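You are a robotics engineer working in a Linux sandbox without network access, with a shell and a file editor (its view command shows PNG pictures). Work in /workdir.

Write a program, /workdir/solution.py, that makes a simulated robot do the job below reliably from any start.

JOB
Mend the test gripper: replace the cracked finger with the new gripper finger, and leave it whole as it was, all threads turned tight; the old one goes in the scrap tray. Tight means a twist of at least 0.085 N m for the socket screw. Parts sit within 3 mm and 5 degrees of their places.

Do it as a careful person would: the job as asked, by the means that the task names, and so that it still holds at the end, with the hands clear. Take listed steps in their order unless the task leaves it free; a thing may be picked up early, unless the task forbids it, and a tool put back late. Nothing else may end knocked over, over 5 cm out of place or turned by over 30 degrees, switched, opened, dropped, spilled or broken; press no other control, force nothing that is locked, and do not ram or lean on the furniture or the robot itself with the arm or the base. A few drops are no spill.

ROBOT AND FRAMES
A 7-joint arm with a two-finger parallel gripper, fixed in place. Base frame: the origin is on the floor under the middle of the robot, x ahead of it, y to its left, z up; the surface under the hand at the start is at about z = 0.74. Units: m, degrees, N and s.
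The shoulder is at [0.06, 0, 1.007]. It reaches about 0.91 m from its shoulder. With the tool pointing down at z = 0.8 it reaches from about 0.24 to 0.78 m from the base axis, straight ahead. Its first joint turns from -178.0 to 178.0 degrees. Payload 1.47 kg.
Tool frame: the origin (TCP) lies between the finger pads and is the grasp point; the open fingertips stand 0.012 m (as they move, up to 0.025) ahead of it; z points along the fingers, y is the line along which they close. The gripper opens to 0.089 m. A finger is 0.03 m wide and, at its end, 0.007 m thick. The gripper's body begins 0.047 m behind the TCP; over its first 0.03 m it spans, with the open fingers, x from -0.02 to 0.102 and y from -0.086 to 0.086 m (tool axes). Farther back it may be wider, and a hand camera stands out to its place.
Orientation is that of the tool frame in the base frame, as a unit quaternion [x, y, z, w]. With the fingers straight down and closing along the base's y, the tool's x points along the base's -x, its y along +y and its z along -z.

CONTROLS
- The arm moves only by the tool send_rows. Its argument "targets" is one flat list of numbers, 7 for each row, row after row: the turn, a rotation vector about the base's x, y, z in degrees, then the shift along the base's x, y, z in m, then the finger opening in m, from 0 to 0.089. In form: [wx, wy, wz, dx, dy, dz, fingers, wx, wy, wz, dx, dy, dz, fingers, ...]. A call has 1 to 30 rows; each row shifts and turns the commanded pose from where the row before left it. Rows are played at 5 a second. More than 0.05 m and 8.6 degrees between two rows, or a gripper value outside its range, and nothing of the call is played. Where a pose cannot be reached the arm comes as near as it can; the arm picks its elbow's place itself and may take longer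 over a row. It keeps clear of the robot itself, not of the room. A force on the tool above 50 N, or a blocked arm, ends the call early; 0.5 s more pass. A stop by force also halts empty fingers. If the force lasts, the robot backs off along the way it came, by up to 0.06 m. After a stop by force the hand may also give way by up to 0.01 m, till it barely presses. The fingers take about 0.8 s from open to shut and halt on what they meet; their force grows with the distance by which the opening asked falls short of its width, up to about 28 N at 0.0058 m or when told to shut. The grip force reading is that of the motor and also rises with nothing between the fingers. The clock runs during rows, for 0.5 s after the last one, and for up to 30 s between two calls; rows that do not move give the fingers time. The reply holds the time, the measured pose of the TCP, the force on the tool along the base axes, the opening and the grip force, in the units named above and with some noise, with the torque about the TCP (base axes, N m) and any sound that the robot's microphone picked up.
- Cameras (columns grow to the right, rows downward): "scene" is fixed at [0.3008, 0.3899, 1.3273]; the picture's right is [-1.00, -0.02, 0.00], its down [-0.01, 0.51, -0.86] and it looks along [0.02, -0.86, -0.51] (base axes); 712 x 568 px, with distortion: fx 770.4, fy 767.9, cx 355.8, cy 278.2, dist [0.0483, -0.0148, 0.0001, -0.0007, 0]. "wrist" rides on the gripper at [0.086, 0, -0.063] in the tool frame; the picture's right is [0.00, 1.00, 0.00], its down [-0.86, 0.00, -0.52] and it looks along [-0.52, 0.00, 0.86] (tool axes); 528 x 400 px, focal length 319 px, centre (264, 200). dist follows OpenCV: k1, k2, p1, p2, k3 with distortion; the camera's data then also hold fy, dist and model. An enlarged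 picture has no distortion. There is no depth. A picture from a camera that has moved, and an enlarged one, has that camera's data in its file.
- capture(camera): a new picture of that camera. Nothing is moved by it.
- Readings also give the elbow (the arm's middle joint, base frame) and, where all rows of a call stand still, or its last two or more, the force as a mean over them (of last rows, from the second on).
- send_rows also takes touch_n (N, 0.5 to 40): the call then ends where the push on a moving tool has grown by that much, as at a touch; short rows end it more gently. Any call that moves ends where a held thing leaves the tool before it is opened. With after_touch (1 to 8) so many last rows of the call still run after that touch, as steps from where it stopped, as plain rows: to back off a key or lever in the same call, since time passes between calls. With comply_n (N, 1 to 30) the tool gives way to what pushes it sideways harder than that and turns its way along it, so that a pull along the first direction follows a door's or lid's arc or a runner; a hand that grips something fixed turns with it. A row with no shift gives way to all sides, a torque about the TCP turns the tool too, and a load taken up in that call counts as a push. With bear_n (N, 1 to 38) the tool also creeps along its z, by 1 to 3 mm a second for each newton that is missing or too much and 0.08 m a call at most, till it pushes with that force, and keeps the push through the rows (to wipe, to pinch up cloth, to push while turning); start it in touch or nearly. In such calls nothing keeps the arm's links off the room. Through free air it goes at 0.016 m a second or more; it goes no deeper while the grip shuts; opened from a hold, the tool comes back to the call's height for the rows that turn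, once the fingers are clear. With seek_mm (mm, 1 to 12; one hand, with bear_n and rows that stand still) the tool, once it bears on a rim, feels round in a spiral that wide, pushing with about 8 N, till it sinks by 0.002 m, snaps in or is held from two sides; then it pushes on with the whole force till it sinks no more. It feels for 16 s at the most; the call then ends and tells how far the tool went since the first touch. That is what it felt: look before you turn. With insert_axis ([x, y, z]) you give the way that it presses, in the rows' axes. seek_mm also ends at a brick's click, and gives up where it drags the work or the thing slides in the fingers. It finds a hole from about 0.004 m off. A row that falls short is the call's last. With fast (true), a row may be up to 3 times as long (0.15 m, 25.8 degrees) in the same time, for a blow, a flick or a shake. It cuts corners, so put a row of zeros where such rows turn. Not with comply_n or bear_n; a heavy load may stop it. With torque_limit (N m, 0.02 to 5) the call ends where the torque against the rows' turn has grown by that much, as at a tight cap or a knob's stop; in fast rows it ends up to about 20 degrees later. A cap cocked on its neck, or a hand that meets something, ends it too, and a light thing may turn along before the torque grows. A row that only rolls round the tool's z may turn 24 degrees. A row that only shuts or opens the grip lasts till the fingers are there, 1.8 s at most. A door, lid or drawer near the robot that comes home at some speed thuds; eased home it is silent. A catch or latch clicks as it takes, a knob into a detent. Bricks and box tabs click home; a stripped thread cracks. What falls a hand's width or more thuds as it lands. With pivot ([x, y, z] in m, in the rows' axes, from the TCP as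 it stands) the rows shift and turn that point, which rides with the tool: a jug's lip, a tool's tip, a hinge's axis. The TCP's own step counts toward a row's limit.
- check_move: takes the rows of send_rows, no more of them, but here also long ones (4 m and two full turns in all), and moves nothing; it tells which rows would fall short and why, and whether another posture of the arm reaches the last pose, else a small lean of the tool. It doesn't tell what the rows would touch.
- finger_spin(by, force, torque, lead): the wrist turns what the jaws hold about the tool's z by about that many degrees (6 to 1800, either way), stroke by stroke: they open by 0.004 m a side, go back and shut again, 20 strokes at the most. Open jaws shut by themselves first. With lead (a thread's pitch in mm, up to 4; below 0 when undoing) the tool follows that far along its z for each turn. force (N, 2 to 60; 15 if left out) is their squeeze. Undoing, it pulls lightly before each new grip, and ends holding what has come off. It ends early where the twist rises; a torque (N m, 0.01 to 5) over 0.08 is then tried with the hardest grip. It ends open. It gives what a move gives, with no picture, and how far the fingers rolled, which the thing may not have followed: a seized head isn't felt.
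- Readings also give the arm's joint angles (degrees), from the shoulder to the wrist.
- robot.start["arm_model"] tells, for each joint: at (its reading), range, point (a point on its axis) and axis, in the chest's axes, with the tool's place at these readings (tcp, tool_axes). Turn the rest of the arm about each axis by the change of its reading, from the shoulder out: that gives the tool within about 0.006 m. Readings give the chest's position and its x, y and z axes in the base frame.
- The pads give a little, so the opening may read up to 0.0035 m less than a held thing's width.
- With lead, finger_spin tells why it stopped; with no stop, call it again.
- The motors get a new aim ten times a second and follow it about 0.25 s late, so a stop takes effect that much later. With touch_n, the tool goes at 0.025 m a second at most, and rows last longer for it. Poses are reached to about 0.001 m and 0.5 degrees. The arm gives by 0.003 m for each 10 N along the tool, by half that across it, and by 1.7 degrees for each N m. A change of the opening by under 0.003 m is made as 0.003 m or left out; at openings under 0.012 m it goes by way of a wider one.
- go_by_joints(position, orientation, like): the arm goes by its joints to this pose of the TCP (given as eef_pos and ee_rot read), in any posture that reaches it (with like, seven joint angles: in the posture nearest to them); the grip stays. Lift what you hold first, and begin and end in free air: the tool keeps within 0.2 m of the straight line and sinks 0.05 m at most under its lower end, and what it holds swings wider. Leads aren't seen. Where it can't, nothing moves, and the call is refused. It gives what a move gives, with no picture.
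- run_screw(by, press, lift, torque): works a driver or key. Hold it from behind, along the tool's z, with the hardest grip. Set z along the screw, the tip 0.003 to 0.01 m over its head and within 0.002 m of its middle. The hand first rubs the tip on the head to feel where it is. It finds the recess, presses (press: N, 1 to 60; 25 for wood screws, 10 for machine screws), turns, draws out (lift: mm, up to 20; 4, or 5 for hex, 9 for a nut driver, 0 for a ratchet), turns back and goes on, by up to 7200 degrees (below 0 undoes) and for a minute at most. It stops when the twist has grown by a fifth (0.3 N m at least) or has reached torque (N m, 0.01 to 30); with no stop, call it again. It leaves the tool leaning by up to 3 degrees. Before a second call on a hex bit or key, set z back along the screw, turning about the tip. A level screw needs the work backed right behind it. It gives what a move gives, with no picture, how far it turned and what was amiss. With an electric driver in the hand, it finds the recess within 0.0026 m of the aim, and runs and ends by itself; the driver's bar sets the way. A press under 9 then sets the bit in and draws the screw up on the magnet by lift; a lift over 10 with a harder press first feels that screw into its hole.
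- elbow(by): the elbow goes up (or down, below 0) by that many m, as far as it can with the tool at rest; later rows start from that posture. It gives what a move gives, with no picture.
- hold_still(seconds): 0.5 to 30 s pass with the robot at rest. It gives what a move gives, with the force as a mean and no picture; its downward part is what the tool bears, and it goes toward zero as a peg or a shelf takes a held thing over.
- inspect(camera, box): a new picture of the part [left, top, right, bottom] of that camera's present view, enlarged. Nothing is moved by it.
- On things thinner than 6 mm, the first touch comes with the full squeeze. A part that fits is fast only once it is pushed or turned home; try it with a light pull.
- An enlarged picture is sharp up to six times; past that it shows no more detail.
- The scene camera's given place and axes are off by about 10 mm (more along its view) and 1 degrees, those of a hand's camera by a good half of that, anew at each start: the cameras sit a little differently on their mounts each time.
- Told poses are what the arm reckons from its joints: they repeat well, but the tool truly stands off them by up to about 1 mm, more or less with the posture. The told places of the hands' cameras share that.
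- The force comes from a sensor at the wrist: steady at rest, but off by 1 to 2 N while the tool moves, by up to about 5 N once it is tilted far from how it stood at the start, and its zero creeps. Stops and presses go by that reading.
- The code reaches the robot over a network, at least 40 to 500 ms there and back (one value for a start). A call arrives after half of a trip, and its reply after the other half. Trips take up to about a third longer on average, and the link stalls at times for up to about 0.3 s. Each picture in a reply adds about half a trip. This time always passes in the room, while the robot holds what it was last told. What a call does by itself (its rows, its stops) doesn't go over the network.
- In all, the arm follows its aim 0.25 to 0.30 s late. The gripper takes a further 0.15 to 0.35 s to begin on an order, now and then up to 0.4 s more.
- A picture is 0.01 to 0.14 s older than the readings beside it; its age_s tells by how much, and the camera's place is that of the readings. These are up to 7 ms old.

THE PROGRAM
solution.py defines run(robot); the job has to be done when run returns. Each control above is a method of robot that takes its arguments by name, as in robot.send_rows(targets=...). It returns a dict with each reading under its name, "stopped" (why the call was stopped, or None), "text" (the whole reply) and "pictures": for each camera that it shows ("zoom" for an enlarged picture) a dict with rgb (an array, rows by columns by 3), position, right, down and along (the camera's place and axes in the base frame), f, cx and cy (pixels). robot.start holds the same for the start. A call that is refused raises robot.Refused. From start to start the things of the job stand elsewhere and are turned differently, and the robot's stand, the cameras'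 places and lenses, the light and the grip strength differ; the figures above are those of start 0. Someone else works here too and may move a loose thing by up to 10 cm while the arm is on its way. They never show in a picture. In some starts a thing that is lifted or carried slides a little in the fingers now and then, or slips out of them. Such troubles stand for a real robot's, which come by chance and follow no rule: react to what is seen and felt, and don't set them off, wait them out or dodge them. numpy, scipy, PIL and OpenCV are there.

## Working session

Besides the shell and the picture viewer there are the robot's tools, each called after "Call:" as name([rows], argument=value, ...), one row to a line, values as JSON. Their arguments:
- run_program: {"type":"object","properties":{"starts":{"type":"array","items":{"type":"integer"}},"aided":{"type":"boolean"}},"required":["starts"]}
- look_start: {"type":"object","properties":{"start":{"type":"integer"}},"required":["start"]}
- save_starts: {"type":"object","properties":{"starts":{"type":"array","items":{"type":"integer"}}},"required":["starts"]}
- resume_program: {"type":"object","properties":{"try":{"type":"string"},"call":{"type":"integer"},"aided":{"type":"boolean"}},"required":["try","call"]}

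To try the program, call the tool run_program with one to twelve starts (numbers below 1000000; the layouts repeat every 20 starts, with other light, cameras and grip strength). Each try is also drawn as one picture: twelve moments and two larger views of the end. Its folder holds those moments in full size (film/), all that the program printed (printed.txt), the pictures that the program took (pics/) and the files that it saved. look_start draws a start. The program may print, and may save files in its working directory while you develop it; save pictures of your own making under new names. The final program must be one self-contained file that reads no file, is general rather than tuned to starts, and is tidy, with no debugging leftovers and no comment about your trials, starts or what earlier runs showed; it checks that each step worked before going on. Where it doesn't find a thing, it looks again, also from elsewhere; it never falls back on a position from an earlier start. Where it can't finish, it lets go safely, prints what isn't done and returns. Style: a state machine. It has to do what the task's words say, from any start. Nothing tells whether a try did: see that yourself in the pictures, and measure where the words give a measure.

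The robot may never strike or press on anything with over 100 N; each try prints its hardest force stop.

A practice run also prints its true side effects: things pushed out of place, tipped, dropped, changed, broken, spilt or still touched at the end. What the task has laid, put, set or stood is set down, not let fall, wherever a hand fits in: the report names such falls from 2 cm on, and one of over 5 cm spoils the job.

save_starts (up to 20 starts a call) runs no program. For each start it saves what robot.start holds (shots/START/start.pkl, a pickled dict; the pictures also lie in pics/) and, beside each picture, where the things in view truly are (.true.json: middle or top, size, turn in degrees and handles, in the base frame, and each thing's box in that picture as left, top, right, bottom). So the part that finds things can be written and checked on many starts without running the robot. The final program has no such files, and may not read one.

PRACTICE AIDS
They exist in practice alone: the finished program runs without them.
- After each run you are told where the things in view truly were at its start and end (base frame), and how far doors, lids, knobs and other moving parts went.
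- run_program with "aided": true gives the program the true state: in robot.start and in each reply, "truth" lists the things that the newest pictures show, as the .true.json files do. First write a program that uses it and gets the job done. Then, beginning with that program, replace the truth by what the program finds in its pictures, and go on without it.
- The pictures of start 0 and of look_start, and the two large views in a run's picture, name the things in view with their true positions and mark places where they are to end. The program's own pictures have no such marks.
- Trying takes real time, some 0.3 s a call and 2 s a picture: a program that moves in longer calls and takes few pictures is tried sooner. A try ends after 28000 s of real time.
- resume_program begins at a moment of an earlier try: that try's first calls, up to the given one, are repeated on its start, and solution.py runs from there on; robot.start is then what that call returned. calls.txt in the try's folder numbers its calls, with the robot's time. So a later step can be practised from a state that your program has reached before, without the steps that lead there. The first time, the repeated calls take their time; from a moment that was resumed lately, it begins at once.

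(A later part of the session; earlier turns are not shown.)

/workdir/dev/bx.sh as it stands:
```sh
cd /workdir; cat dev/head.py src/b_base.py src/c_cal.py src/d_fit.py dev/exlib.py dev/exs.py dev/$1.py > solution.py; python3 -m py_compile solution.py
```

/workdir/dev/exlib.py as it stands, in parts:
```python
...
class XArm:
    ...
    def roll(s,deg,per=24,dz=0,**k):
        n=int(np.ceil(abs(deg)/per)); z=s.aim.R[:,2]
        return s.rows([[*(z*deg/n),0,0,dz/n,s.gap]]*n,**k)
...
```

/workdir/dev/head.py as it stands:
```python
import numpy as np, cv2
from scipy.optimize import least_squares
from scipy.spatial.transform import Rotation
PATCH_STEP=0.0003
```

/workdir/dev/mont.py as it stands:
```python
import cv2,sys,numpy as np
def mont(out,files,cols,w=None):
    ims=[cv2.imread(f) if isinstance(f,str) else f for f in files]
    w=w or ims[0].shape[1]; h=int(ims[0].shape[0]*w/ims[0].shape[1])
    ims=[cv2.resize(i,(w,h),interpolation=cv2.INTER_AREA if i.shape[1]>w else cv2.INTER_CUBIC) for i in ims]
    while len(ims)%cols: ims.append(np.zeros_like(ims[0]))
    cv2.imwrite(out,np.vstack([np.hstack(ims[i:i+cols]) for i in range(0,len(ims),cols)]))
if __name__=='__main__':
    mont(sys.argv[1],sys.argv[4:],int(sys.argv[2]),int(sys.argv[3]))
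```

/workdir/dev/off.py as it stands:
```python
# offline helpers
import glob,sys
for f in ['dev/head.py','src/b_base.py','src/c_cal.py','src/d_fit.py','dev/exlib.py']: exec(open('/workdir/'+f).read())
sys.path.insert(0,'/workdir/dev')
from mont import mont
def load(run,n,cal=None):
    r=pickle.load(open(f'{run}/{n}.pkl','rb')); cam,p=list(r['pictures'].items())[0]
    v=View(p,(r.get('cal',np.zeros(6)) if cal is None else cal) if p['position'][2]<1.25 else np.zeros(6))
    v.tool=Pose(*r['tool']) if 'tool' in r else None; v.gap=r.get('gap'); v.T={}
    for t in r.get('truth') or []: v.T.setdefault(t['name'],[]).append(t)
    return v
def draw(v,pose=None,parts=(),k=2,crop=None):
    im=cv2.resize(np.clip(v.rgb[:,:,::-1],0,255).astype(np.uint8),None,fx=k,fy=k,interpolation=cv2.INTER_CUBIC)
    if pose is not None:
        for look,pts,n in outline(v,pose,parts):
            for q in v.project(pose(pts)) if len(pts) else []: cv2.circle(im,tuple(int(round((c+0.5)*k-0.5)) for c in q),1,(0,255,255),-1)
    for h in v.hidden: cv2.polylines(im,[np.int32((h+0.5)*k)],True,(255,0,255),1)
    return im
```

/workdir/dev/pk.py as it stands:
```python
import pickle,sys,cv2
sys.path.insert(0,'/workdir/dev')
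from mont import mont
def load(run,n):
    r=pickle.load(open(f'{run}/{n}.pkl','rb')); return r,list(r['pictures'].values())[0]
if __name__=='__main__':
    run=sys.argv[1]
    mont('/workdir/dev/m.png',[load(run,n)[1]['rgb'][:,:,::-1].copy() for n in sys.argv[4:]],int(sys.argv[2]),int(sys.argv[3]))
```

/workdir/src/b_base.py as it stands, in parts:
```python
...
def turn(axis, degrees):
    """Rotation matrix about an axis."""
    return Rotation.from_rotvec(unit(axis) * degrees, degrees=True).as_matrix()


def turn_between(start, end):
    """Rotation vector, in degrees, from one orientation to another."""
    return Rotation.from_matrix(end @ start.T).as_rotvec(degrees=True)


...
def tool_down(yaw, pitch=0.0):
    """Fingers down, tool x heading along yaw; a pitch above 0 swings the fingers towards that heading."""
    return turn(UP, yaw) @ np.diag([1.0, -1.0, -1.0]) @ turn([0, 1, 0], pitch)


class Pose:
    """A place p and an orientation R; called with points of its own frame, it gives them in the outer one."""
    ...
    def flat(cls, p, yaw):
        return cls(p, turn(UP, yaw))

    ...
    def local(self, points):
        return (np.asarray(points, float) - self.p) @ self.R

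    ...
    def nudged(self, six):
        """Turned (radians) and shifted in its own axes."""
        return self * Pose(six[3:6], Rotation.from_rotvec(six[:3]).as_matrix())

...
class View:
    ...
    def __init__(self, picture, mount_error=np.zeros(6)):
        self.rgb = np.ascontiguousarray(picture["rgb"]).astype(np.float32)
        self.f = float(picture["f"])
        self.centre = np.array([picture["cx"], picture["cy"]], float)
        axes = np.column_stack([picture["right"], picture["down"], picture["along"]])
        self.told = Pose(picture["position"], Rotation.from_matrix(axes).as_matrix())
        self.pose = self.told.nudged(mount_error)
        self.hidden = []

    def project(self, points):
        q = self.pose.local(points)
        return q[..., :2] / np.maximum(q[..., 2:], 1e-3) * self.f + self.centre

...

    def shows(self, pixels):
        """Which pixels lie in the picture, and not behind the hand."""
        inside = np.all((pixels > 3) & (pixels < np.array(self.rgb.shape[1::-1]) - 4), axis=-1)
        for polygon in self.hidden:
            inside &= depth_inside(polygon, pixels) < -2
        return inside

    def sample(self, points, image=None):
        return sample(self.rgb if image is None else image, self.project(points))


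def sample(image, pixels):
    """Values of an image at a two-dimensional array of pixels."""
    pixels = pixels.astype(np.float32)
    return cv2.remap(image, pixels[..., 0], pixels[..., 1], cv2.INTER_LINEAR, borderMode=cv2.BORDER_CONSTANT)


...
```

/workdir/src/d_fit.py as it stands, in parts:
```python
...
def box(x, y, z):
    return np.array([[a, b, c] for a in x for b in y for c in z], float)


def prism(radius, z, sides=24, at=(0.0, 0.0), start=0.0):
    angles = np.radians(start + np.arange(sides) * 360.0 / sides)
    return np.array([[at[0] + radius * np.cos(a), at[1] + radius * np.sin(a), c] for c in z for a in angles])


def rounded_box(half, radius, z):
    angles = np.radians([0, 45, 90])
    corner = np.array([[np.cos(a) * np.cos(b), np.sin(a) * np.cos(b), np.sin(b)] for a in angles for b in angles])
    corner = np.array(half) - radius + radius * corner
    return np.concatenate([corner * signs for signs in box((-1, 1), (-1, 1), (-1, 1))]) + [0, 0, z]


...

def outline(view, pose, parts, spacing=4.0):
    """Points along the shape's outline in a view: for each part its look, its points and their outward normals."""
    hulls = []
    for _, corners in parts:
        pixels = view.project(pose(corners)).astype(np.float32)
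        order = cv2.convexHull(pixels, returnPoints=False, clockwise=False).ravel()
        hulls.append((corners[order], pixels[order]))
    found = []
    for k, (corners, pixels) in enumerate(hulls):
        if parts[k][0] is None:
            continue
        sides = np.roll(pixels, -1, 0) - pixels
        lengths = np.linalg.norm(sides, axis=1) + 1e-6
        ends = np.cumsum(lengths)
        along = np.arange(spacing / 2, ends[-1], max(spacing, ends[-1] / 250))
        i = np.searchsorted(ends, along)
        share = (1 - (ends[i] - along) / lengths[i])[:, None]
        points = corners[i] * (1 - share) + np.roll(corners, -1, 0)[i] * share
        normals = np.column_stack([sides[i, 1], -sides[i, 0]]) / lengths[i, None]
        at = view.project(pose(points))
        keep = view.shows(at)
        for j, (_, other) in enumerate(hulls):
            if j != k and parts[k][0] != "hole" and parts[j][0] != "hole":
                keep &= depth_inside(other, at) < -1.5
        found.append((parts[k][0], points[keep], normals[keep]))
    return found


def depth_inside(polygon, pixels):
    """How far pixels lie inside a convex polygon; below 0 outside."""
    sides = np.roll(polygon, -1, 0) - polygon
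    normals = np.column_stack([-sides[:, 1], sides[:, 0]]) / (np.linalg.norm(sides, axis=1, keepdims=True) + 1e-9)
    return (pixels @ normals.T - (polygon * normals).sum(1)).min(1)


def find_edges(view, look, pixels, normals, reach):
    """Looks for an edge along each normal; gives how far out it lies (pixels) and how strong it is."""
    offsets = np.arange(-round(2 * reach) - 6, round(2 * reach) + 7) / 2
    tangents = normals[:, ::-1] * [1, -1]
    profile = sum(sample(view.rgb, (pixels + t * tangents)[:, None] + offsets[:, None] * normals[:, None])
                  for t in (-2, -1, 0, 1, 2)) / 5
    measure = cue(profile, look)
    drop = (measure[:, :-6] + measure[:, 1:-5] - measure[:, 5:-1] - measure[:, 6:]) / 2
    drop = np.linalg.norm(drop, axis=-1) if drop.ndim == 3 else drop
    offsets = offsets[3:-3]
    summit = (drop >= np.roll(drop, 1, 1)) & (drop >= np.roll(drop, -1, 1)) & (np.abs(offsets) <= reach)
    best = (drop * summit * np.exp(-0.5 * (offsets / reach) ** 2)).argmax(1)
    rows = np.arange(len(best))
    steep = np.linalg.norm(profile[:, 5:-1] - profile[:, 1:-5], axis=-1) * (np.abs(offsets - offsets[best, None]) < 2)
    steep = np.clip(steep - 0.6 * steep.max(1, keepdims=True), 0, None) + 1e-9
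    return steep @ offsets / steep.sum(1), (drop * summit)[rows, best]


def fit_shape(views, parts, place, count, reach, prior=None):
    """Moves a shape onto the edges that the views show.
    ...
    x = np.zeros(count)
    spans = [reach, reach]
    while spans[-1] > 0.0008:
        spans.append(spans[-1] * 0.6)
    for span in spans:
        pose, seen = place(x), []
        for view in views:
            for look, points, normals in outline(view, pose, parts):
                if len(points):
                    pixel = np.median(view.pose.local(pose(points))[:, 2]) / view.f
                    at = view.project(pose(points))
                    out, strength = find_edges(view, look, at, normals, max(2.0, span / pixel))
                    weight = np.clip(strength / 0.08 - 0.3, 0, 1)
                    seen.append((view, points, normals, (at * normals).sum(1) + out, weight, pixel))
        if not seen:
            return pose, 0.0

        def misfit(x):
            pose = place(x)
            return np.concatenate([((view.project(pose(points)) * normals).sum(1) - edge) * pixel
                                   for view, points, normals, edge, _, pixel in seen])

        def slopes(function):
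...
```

```bash
cd /workdir
python3 - <<'E'
import pickle,numpy as np
s=pickle.load(open('/workdir/shots/0/start.pkl','rb')); print(s['arm_model'])
E
python3 dev/pk.py runs/006_start8 3 528 n1 n2 n3 n4; cp dev/m.png dev/m1.png;  python3 dev/pk.py runs/003_start17 3 528 nf0 nf1 nf2; python3 -c "
import cv2,numpy as np
a=cv2.imread('dev/m1.png');b=cv2.imread('dev/m.png');a[400:,528:]=b[:,:1056];cv2.imwrite('dev/m.png',a)"
```

```text
{'at': [-50.33, -14.54, -1.42, 112.49, -0.36, 82.03, 128.34], 'range': [[-175.0, 175.0], [-116.0, 118.0], [-175.0, 175.0], [-3.0, 181.0], [-175.0, 175.0], [-95.0, 178.0], [-175.0, 175.0]], 'point': [[0.06, 0.0, 0.0], [0.06, 0.0, 0.0], [0.013, 0.0566, 0.2836], [0.0445, 0.0167, 0.2968], [0.2612, -0.2581, 0.3262], [0.2612, -0.2581, 0.3262], [0.3083, -0.3177, 0.2292]], 'axis': [[0.0, 0.0, 1.0], [0.7697, 0.6384, 0.0], [-0.1603, 0.1933, 0.968], [0.7848, 0.6197, 0.0062], [0.6144, -0.7768, -0.1383], [0.7843, 0.6204, 0.0], [0.0002, -0.0003, -1.0]], 'slides': [False, False, False, False, False, False, False], 'tcp': [0.3084, -0.3177, 0.0794], 'tool_axes': [[-1.0, -0.0001, -0.0002], [-0.0001, 1.0, -0.0003], [0.0002, -0.0003, -1.0]]}
```

View /workdir/dev/m.png

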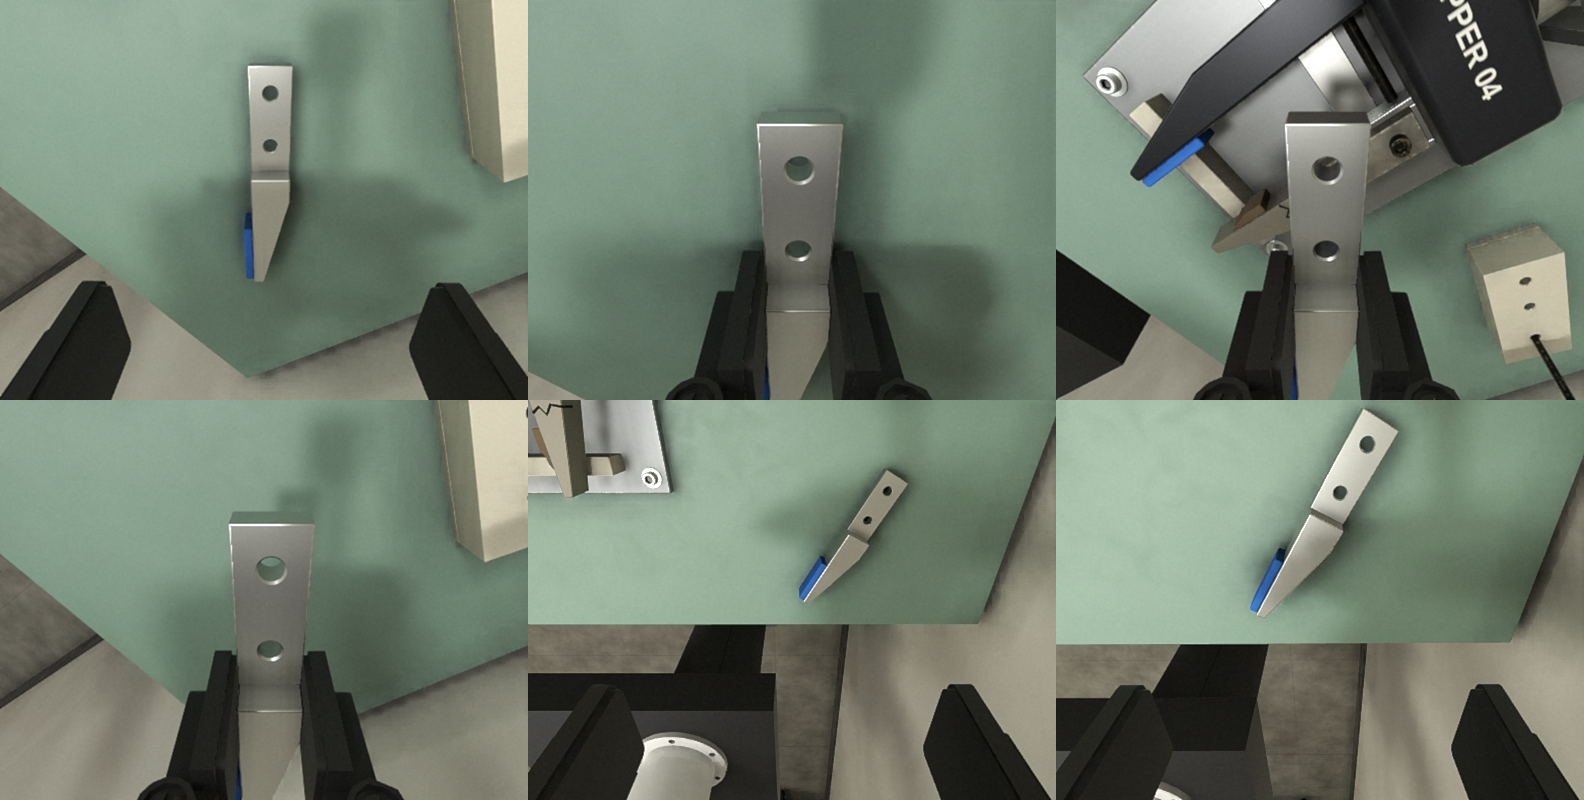

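```bash
cd /workdir; cat > dev/t6.py <<'E'
exec(open('/workdir/dev/off.py').read())
m=pickle.load(open('/workdir/shots/0/start.pkl','rb'))['arm_model']
def fk(q):
    P=Pose([0,0,1.007],np.eye(3))
    for a,p,d in zip(m['axis'],m['point'],np.array(q)-m['at']):
        R=turn(a,d); P=P*Pose(p-R@p,R)
    return P*Pose(m['tcp'],Rotation.from_matrix(np.array(m['tool_axes']).T).as_matrix())
print(fk([25.0, 16.5, 1.8, 133.7, -1.0, 29.6, -88.4]).p, fk([0,0,0,105,0,75,0]).p,fk([0,0,0,105,0,75,0]).R.round(2))
for pit in(-45,-30,0,30,45):
  for z in(0.768,0.84,0.9):
    s=''
    for r in(0.25,0.3,0.35,0.4,0.45,0.5,0.55,0.6,0.65,0.7,0.75):
        def res(x):
            P=fk([0,x[0],0,x[1],0,x[2],0]); return np.r_[(P.p-[r+0.06,0,z])*1000,turn_between(P.R,tool_down(0,pit))*5]
        sol=least_squares(res,[10,120,50],bounds=([-116,-3,-95],[118,181,178])); s+=f' {sol.x[2]:4.0f}/{sol.x[1]:3.0f}' if sol.cost<1 else '    -    '
    print(pit,z,s)
E
python3 dev/t6.py
cat > dev/t7.py <<'E'
exec(open('/workdir/dev/off.py').read())
cals=pickle.load(open('/workdir/dev/cals.pkl','rb')); print(list(cals)[:2],list(cals.values())[0])
def finger(d):
    e,st,sh,tip,tw,p0,p1,pv,pz0,pz1,hr,w=d
    side=[(st,-w),(sh,-w),(tip,tw),(tip,w),(st,w)]
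    return [('metal',box((st,e),(-w,w),(0,0.010))),('metal',np.array([[x,y,z] for x,y in side for z in(0,0.020)])),('blue',box((p0,p1),(w,pv),(pz0,pz1))),('hole',prism(hr,(0.010,),at=(0.013,0))),('hole',prism(hr,(0.010,),at=(-0.013,0)))]
D0=np.array([0.025,-0.025,-0.040,-0.099,0.004,-0.099,-0.059,0.015,0.0,0.020,0.0033,0.010])
sets=[]
for run in sorted(glob.glob('/workdir/runs/00[67]*')):
    key=[k for k in cals if k in run or run.endswith(k)]
    if not key: continue
    c=cals[key[0]]; c=c[0] if isinstance(c,tuple) else c
    V=[load(run,n,c) for n in(('n0','n1') if '006' in run else('n0',))]
    t=V[0].T.get('gripper finger')
    if not t: continue
    t=t[0]; P=Pose.flat([*t['centre'][:2],0.74],t['yaw']+90); P=Pose(P(0.037,-0.003,0),P.R)
    Q,q=fit_shape(V,finger(D0),lambda x:P.nudged([0,0,x[0],x[1],x[2],0]),3,0.003); print(run[-8:],np.round(P.local(Q.p)*1000,1),round(Q.yaw-P.yaw,1),round(q,2)); sets.append((V,Q))
ims=[]
for V,Q in sets[:8]:
    v=V[-1]; im=draw(v,Q,finger(D0),4); c=(v.project(Q(-0.037,0,0.01))*4).astype(int); im=cv2.copyMakeBorder(im,500,500,500,500,0); ims.append(im[c[1]:c[1]+1000,c[0]:c[0]+1000])
mont('dev/m.png',ims[:6],3,620)
E
python3 dev/t7.py
```

```text
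[0.45965594 0.2023809  0.76784296] [ 5.39312980e-01 -9.51385209e-05  1.03943639e+00] [[ 1.  0.  0.]
 [ 0. -1. -0.]
 [ 0.  0. -1.]]
-45 0.768    72/134   77/122   82/110   88/ 96   95/ 80  106/ 57    -        -        -        -        -    
-45 0.84    83/133   87/121   91/109   96/ 95  103/ 79  113/ 55    -        -        -        -        -    
-45 0.9    93/130   96/118   99/106  104/ 92  111/ 75  121/ 49    -        -        -        -        -    
-30 0.768    56/147   60/137   64/126   68/114   74/100   81/ 85   90/ 64    -        -        -        -    
-30 0.84    70/145   72/134   74/124   78/112   83/ 98   89/ 82   98/ 61    -        -        -        -    
-30 0.9    81/140   82/130   84/120   87/108   91/ 94   97/ 78  106/ 54    -        -        -        -    
0 0.768    22/173   22/164   24/154   27/144   30/133   34/122   39/109   45/ 95   53/ 79   63/ 55    -    
0 0.84    44/170   40/161   39/152   40/142   42/131   45/120   49/108   54/ 94   61/ 77   72/ 51    -    
0 0.9    59/164   53/156   51/147   51/138   52/127   54/116   57/104   62/ 90   69/ 72   81/ 42    -    
30 0.768     -        -      -32/173  -27/164  -22/155  -17/145  -12/135   -6/124   -0/112    6/ 98   14/ 82
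30 0.84     -        -       -7/176   -8/166   -7/156   -4/146   -1/136    3/125    8/113   14/ 99   21/ 83
30 0.9     -        -       13/173    8/164    7/155    7/145    9/135   12/123   16/111   21/ 98   27/ 82
45 0.768     -      -83/180  -70/174  -60/167  -52/158  -45/149  -39/140  -32/130  -26/118  -19/106  -12/ 92
45 0.84     -        -        -      -41/172  -37/163  -32/153  -28/143  -23/133  -18/122  -12/109   -6/ 96
45 0.9     -        -        -      -21/174  -22/164  -20/154  -18/144  -14/133  -10/122   -5/110    1/ 96
['/workdir/runs/006_start1', '/workdir/runs/006_start12'] [-0.01088249  0.00708321 -0.00729609  0.00213428 -0.00069426  0.00365142]
6_start1 [-0.5  0.3  0. ] -0.5 0.71
_start12 [ 0.  -3.3  0. ] -2.8 0.2
6_start4 [0.6 1.  0. ] -0.5 0.77
6_start8 [-0.  -0.5  0. ] 0.4 0.74
_start17 [0.1 0.5 0. ] -0.4 0.59
_start23 [-0.1  2.   0. ] 1.0 0.79
_start26 [2.8 0.  0. ] -0.3 0.92
_start29 [-0.5  1.   0. ] -0.0 0.83
_start30 [0.3 0.9 0. ] -0.1 0.79
_start33 [1.8 0.4 0. ] 0.5 0.87
_start35 [-1.2  0.5  0. ] 0.4 0.69
_start36 [-0.1 -0.4  0. ] -0.5 0.81
_start39 [0.1 0.7 0. ] 0.3 0.77
7_start4 [0.9 0.8 0. ] 0.7 0.74
```

View /workdir/dev/m.png

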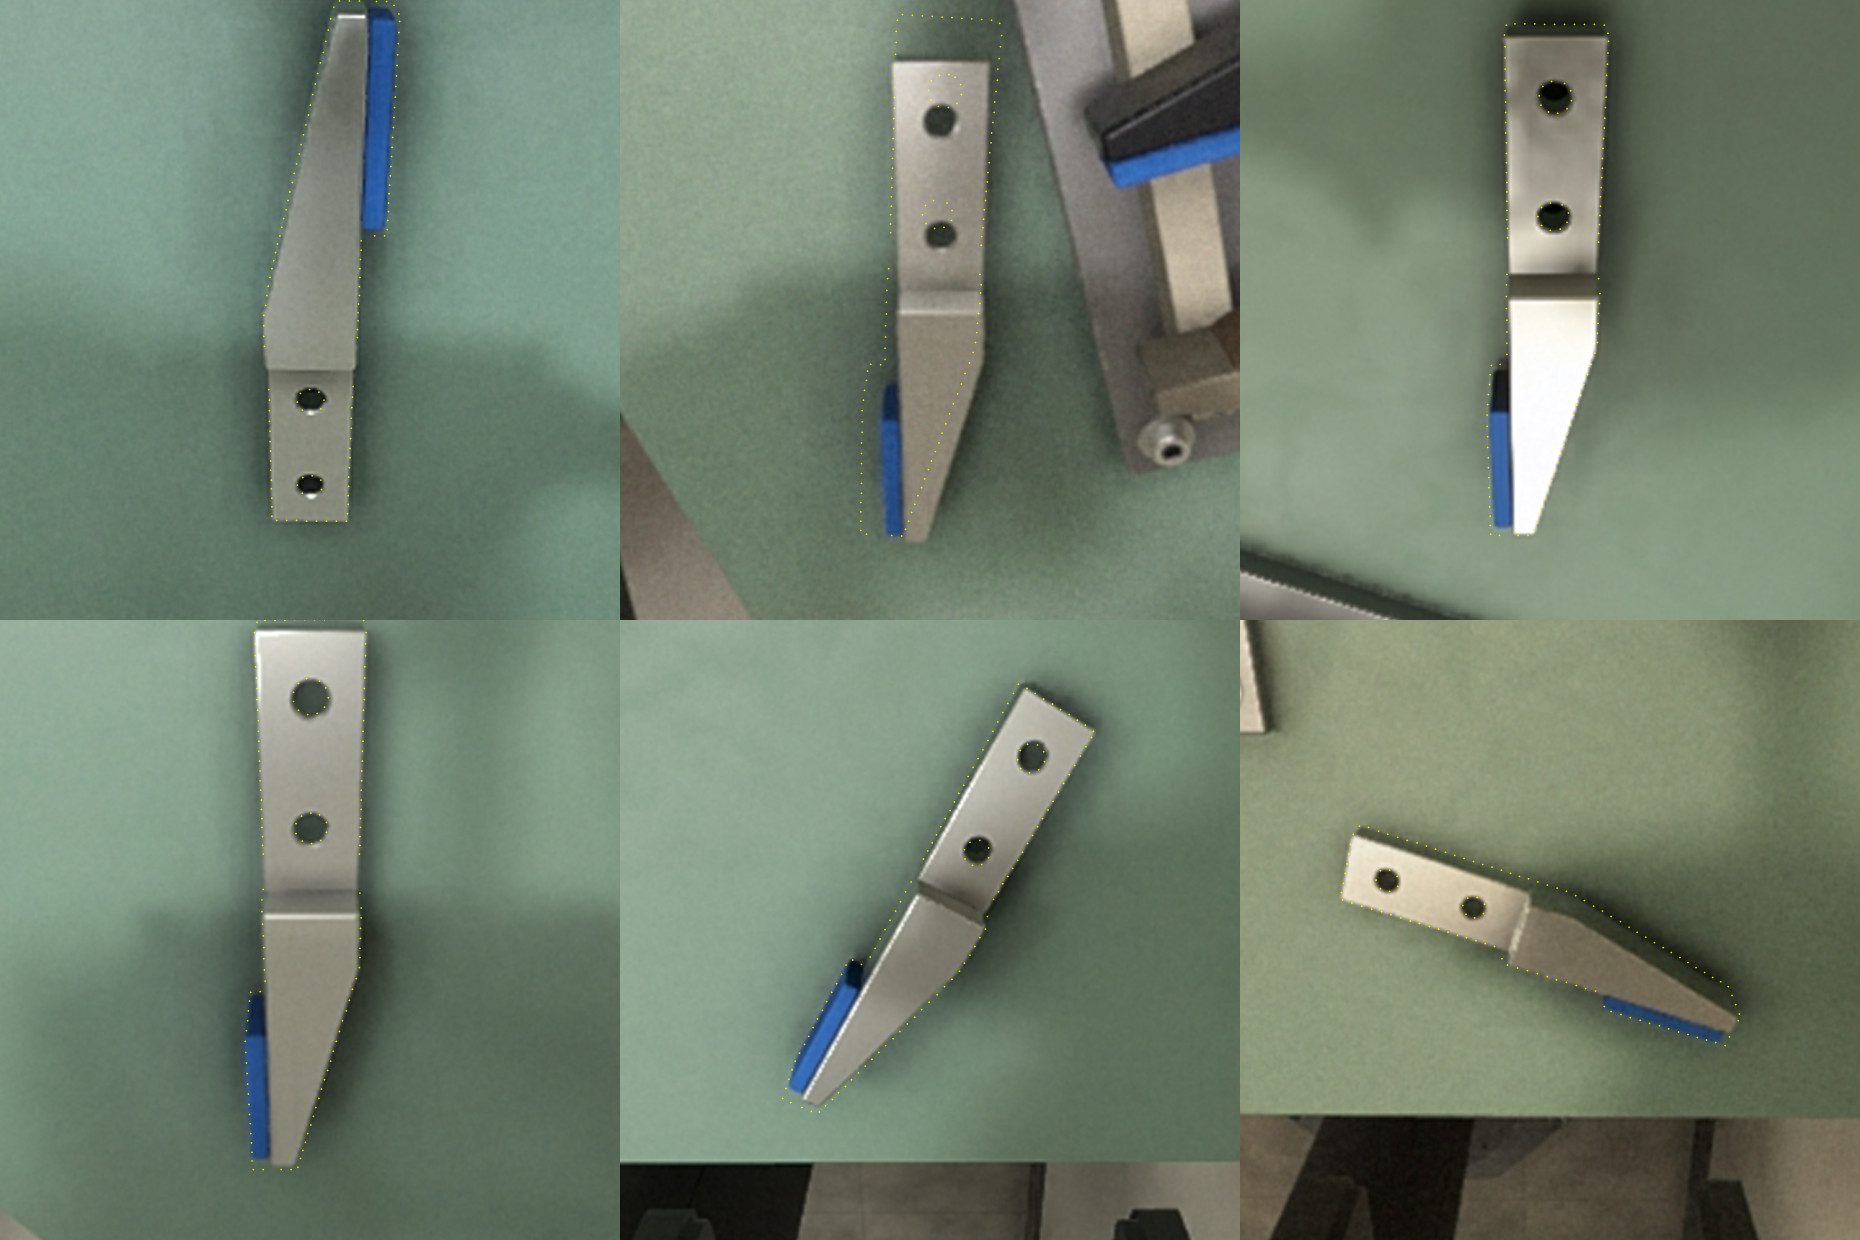

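```bash
cd /workdir; python3 - <<'E'
s=open('/workdir/src/d_fit.py').read()
a=s.index('def outline('); b=s.index('def depth_inside(')
s=s[:a]+'''class Part:
    """A convex piece of a thing. Its outline is looked for if it has a look; unless flat, it hides what is behind."""

    def __init__(self, look, corners):
        self.look, self.corners = look, np.array(corners, float)
        self.walls = None
        if np.linalg.matrix_rank(self.corners - self.corners[0], 1e-6) == 3:
            self.walls = np.unique(ConvexHull(self.corners).equations.round(6), axis=0)

    def hides(self, points, eye):
        start = points @ self.walls[:, :3].T + self.walls[:, 3] + 0.0002
        rate = (eye - points) @ self.walls[:, :3].T
        crossing = -start / np.where(np.abs(rate) < 1e-9, 1e-9, rate)
        return np.where(rate <= -1e-9, crossing, 0).max(1) < np.where(rate > -1e-9, crossing, 1).min(1)


def outline(view, pose, parts, spacing=4.0):
    """Points along a shape's outline in a view: for each part its look, its points and their outward normals."""
    eye, found = pose.local(view.pose.p), []
    for part in parts:
        if part.look is None:
            continue
        pixels = view.project(pose(part.corners)).astype(np.float32)
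        order = cv2.convexHull(pixels, returnPoints=False).ravel()
        corners, sides = part.corners[order], np.roll(pixels[order], -1, 0) - pixels[order]
        lengths = np.linalg.norm(sides, axis=1) + 1e-6
        ends = np.cumsum(lengths)
        along = np.arange(spacing / 2, ends[-1], max(spacing, ends[-1] / 250))
        i = np.searchsorted(ends, along)
        share = (1 - (ends[i] - along) / lengths[i])[:, None]
        points = corners[i] * (1 - share) + np.roll(corners, -1, 0)[i] * share
        normals = np.column_stack([sides[i, 1], -sides[i, 0]]) / lengths[i, None]
        keep = view.shows(pose(points))
        for other in parts:
            if other is not part and other.walls is not None and len(points):
                keep &= ~other.hides(points, eye)
        if keep.any():
            found.append((part.look, points[keep], normals[keep]))
    return found


'''+s[s.index('def find_edges('):]
s=s.replace('''                if len(points):
                    pixel = np.median(view.pose.local(pose(points))[:, 2]) / view.f
                    at = view.project(pose(points))
                    out, strength = find_edges(view, look, at, normals, max(2.0, span / pixel))
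                    weight = np.clip(strength / 0.08 - 0.3, 0, 1)
                    seen.append((view, points, normals, (at * normals).sum(1) + out, weight, pixel))
''','''                pixel = np.median(view.pose.local(pose(points))[:, 2]) / view.f
                at = view.project(pose(points))
                out, strength = find_edges(view, look, at, normals, max(2.0, span / pixel))
                weight = np.clip(strength / 0.08 - 0.3, 0, 1)
                seen.append((view, points, normals, (at * normals).sum(1) + out, weight, pixel))
''')
open('/workdir/src/d_fit.py','w').write(s)
s=open('/workdir/src/b_base.py').read()
a=s.index('    def shows('); b=s.index('    def sample(self')
s=s[:a]+'''    def shows(self, points):
        """Which points lie in the picture, and not behind the hand."""
        pixels = self.project(points)
        inside = np.all((pixels > 3) & (pixels < np.array(self.rgb.shape[1::-1]) - 4), axis=-1)
        for part in self.hand:
            inside &= ~part.hides(points, self.pose.p)
        return inside

'''+s[b:]
s=s.replace("self.hidden = []","self.hand = []")
open('/workdir/src/b_base.py','w').write(s)
s=open('/workdir/dev/off.py').read()
s=s.replace("    for h in v.hidden: cv2.polylines(im,[np.int32((h+0.5)*k)],True,(255,0,255),1)\n","    for h in v.hand: cv2.polylines(im,[np.int32((cv2.convexHull(np.float32(v.project(h.corners)))+0.5)*k)],True,(255,0,255),1)\n")
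open('/workdir/dev/off.py','w').write(s)
s=open('/workdir/dev/head.py').read()
open('/workdir/dev/head.py','w').write(s.replace('from scipy.spatial.transform','from scipy.spatial import ConvexHull\nfrom scipy.spatial.transform'))
E
cat > src/e_shapes.py <<'E'

# ---------------------------------------------------------------- the things' shapes

def key_shape(length=KEY_LENGTH):
    """The T-handled key: origin in the handle's middle, x along the handle, the shaft along -z."""
    shaft = np.r_[prism(0.00289, (0, 0.0006 - length), 6, start=30), prism(0.0023, [-length], 6, start=30)]
    neck = np.r_[prism(0.007, [-0.008], 12), prism(0.0045, [-0.021], 12)]
    return [Part("red", rounded_box((0.028, 0.008, 0.009), 0.004, 0)), Part("dark", shaft), Part(None, neck)]


def screw_shape(at=(0.0, 0.0), top=0.0):
    """A screw: origin on top of its head."""
    return [Part("dark", prism(0.005, (top, top - 0.006), at=at)),
            Part("dark", prism(0.003, (top - 0.005, top - SCREW_LENGTH), at=at))]


def finger_shape(pad_look="blue", holes=True):
    """A gripper finger: origin on its foot between the holes, x towards the tang's end, the pad on the +y side."""
    plan = [(-0.025, -0.0098), (-0.040, -0.0098), (-0.0988, 0.0045), (-0.0988, 0.0098), (-0.025, 0.0098)]
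    parts = [Part(None, box((-0.025, 0.025), (-0.01, 0.01), (0, TANG))),
             Part(None, [(x, y, z) for x, y in plan for z in (0, 0.02)]),
             Part("metal", box((-0.025, 0.0248), (-0.0098, 0.0098), [TANG])),
             Part("metal", [(x, y, 0.02) for x, y in plan]),
             Part(pad_look, box((-0.098, -0.060), (0.0098, 0.0148), (0.001, 0.019)))]
    return parts + [Part("hole", prism(0.0034, [TANG], at=(x, 0))) for x in HOLES if holes]
E
cat >> dev/head.py <<'E'
KEY_LENGTH=0.093; SCREW_LENGTH=0.021; TANG=0.010; HOLES=(-0.013,0.013)
E
sed -i "s#'src/d_fit.py',#'src/d_fit.py','src/e_shapes.py',#" dev/off.py; sed -i 's#src/d_fit.py#src/d_fit.py src/e_shapes.py#' dev/bx.sh
python3 - <<'E'
s=open('/workdir/dev/t7.py').read()
s=s.replace("finger(D0)","finger_shape()").replace("if k in run or run.endswith(k)","if run==k")
open('/workdir/dev/t7.py','w').write(s)
E
python3 dev/t7.py
```

```text
['/workdir/runs/006_start1', '/workdir/runs/006_start12'] [-0.01088249  0.00708321 -0.00729609  0.00213428 -0.00069426  0.00365142]
6_start1 [-0.4  0.3  0. ] -0.3 0.94
_start12 [0.  0.7 0. ] 0.5 0.89
6_start4 [0.8 1.  0. ] -0.1 0.93
6_start8 [-0.2 -0.5  0. ] 0.2 0.88
_start17 [0.6 0.4 0. ] -0.6 0.87
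_start23 [-0.1  2.   0. ] 0.7 0.91
_start26 [2.3 0.1 0. ] -0.4 0.92
_start29 [-0.3  1.1  0. ] -0.1 0.95
_start30 [0.8 1.1 0. ] 0.4 0.94
_start33 [1.7 0.3 0. ] 0.4 0.89
_start35 [-0.8  0.5  0. ] -0.0 0.96
_start36 [-0.3 -0.3  0. ] -0.2 0.91
_start39 [0.3 0.7 0. ] 0.1 0.89
7_start4 [1.2 0.9 0. ] 0.1 0.93
```

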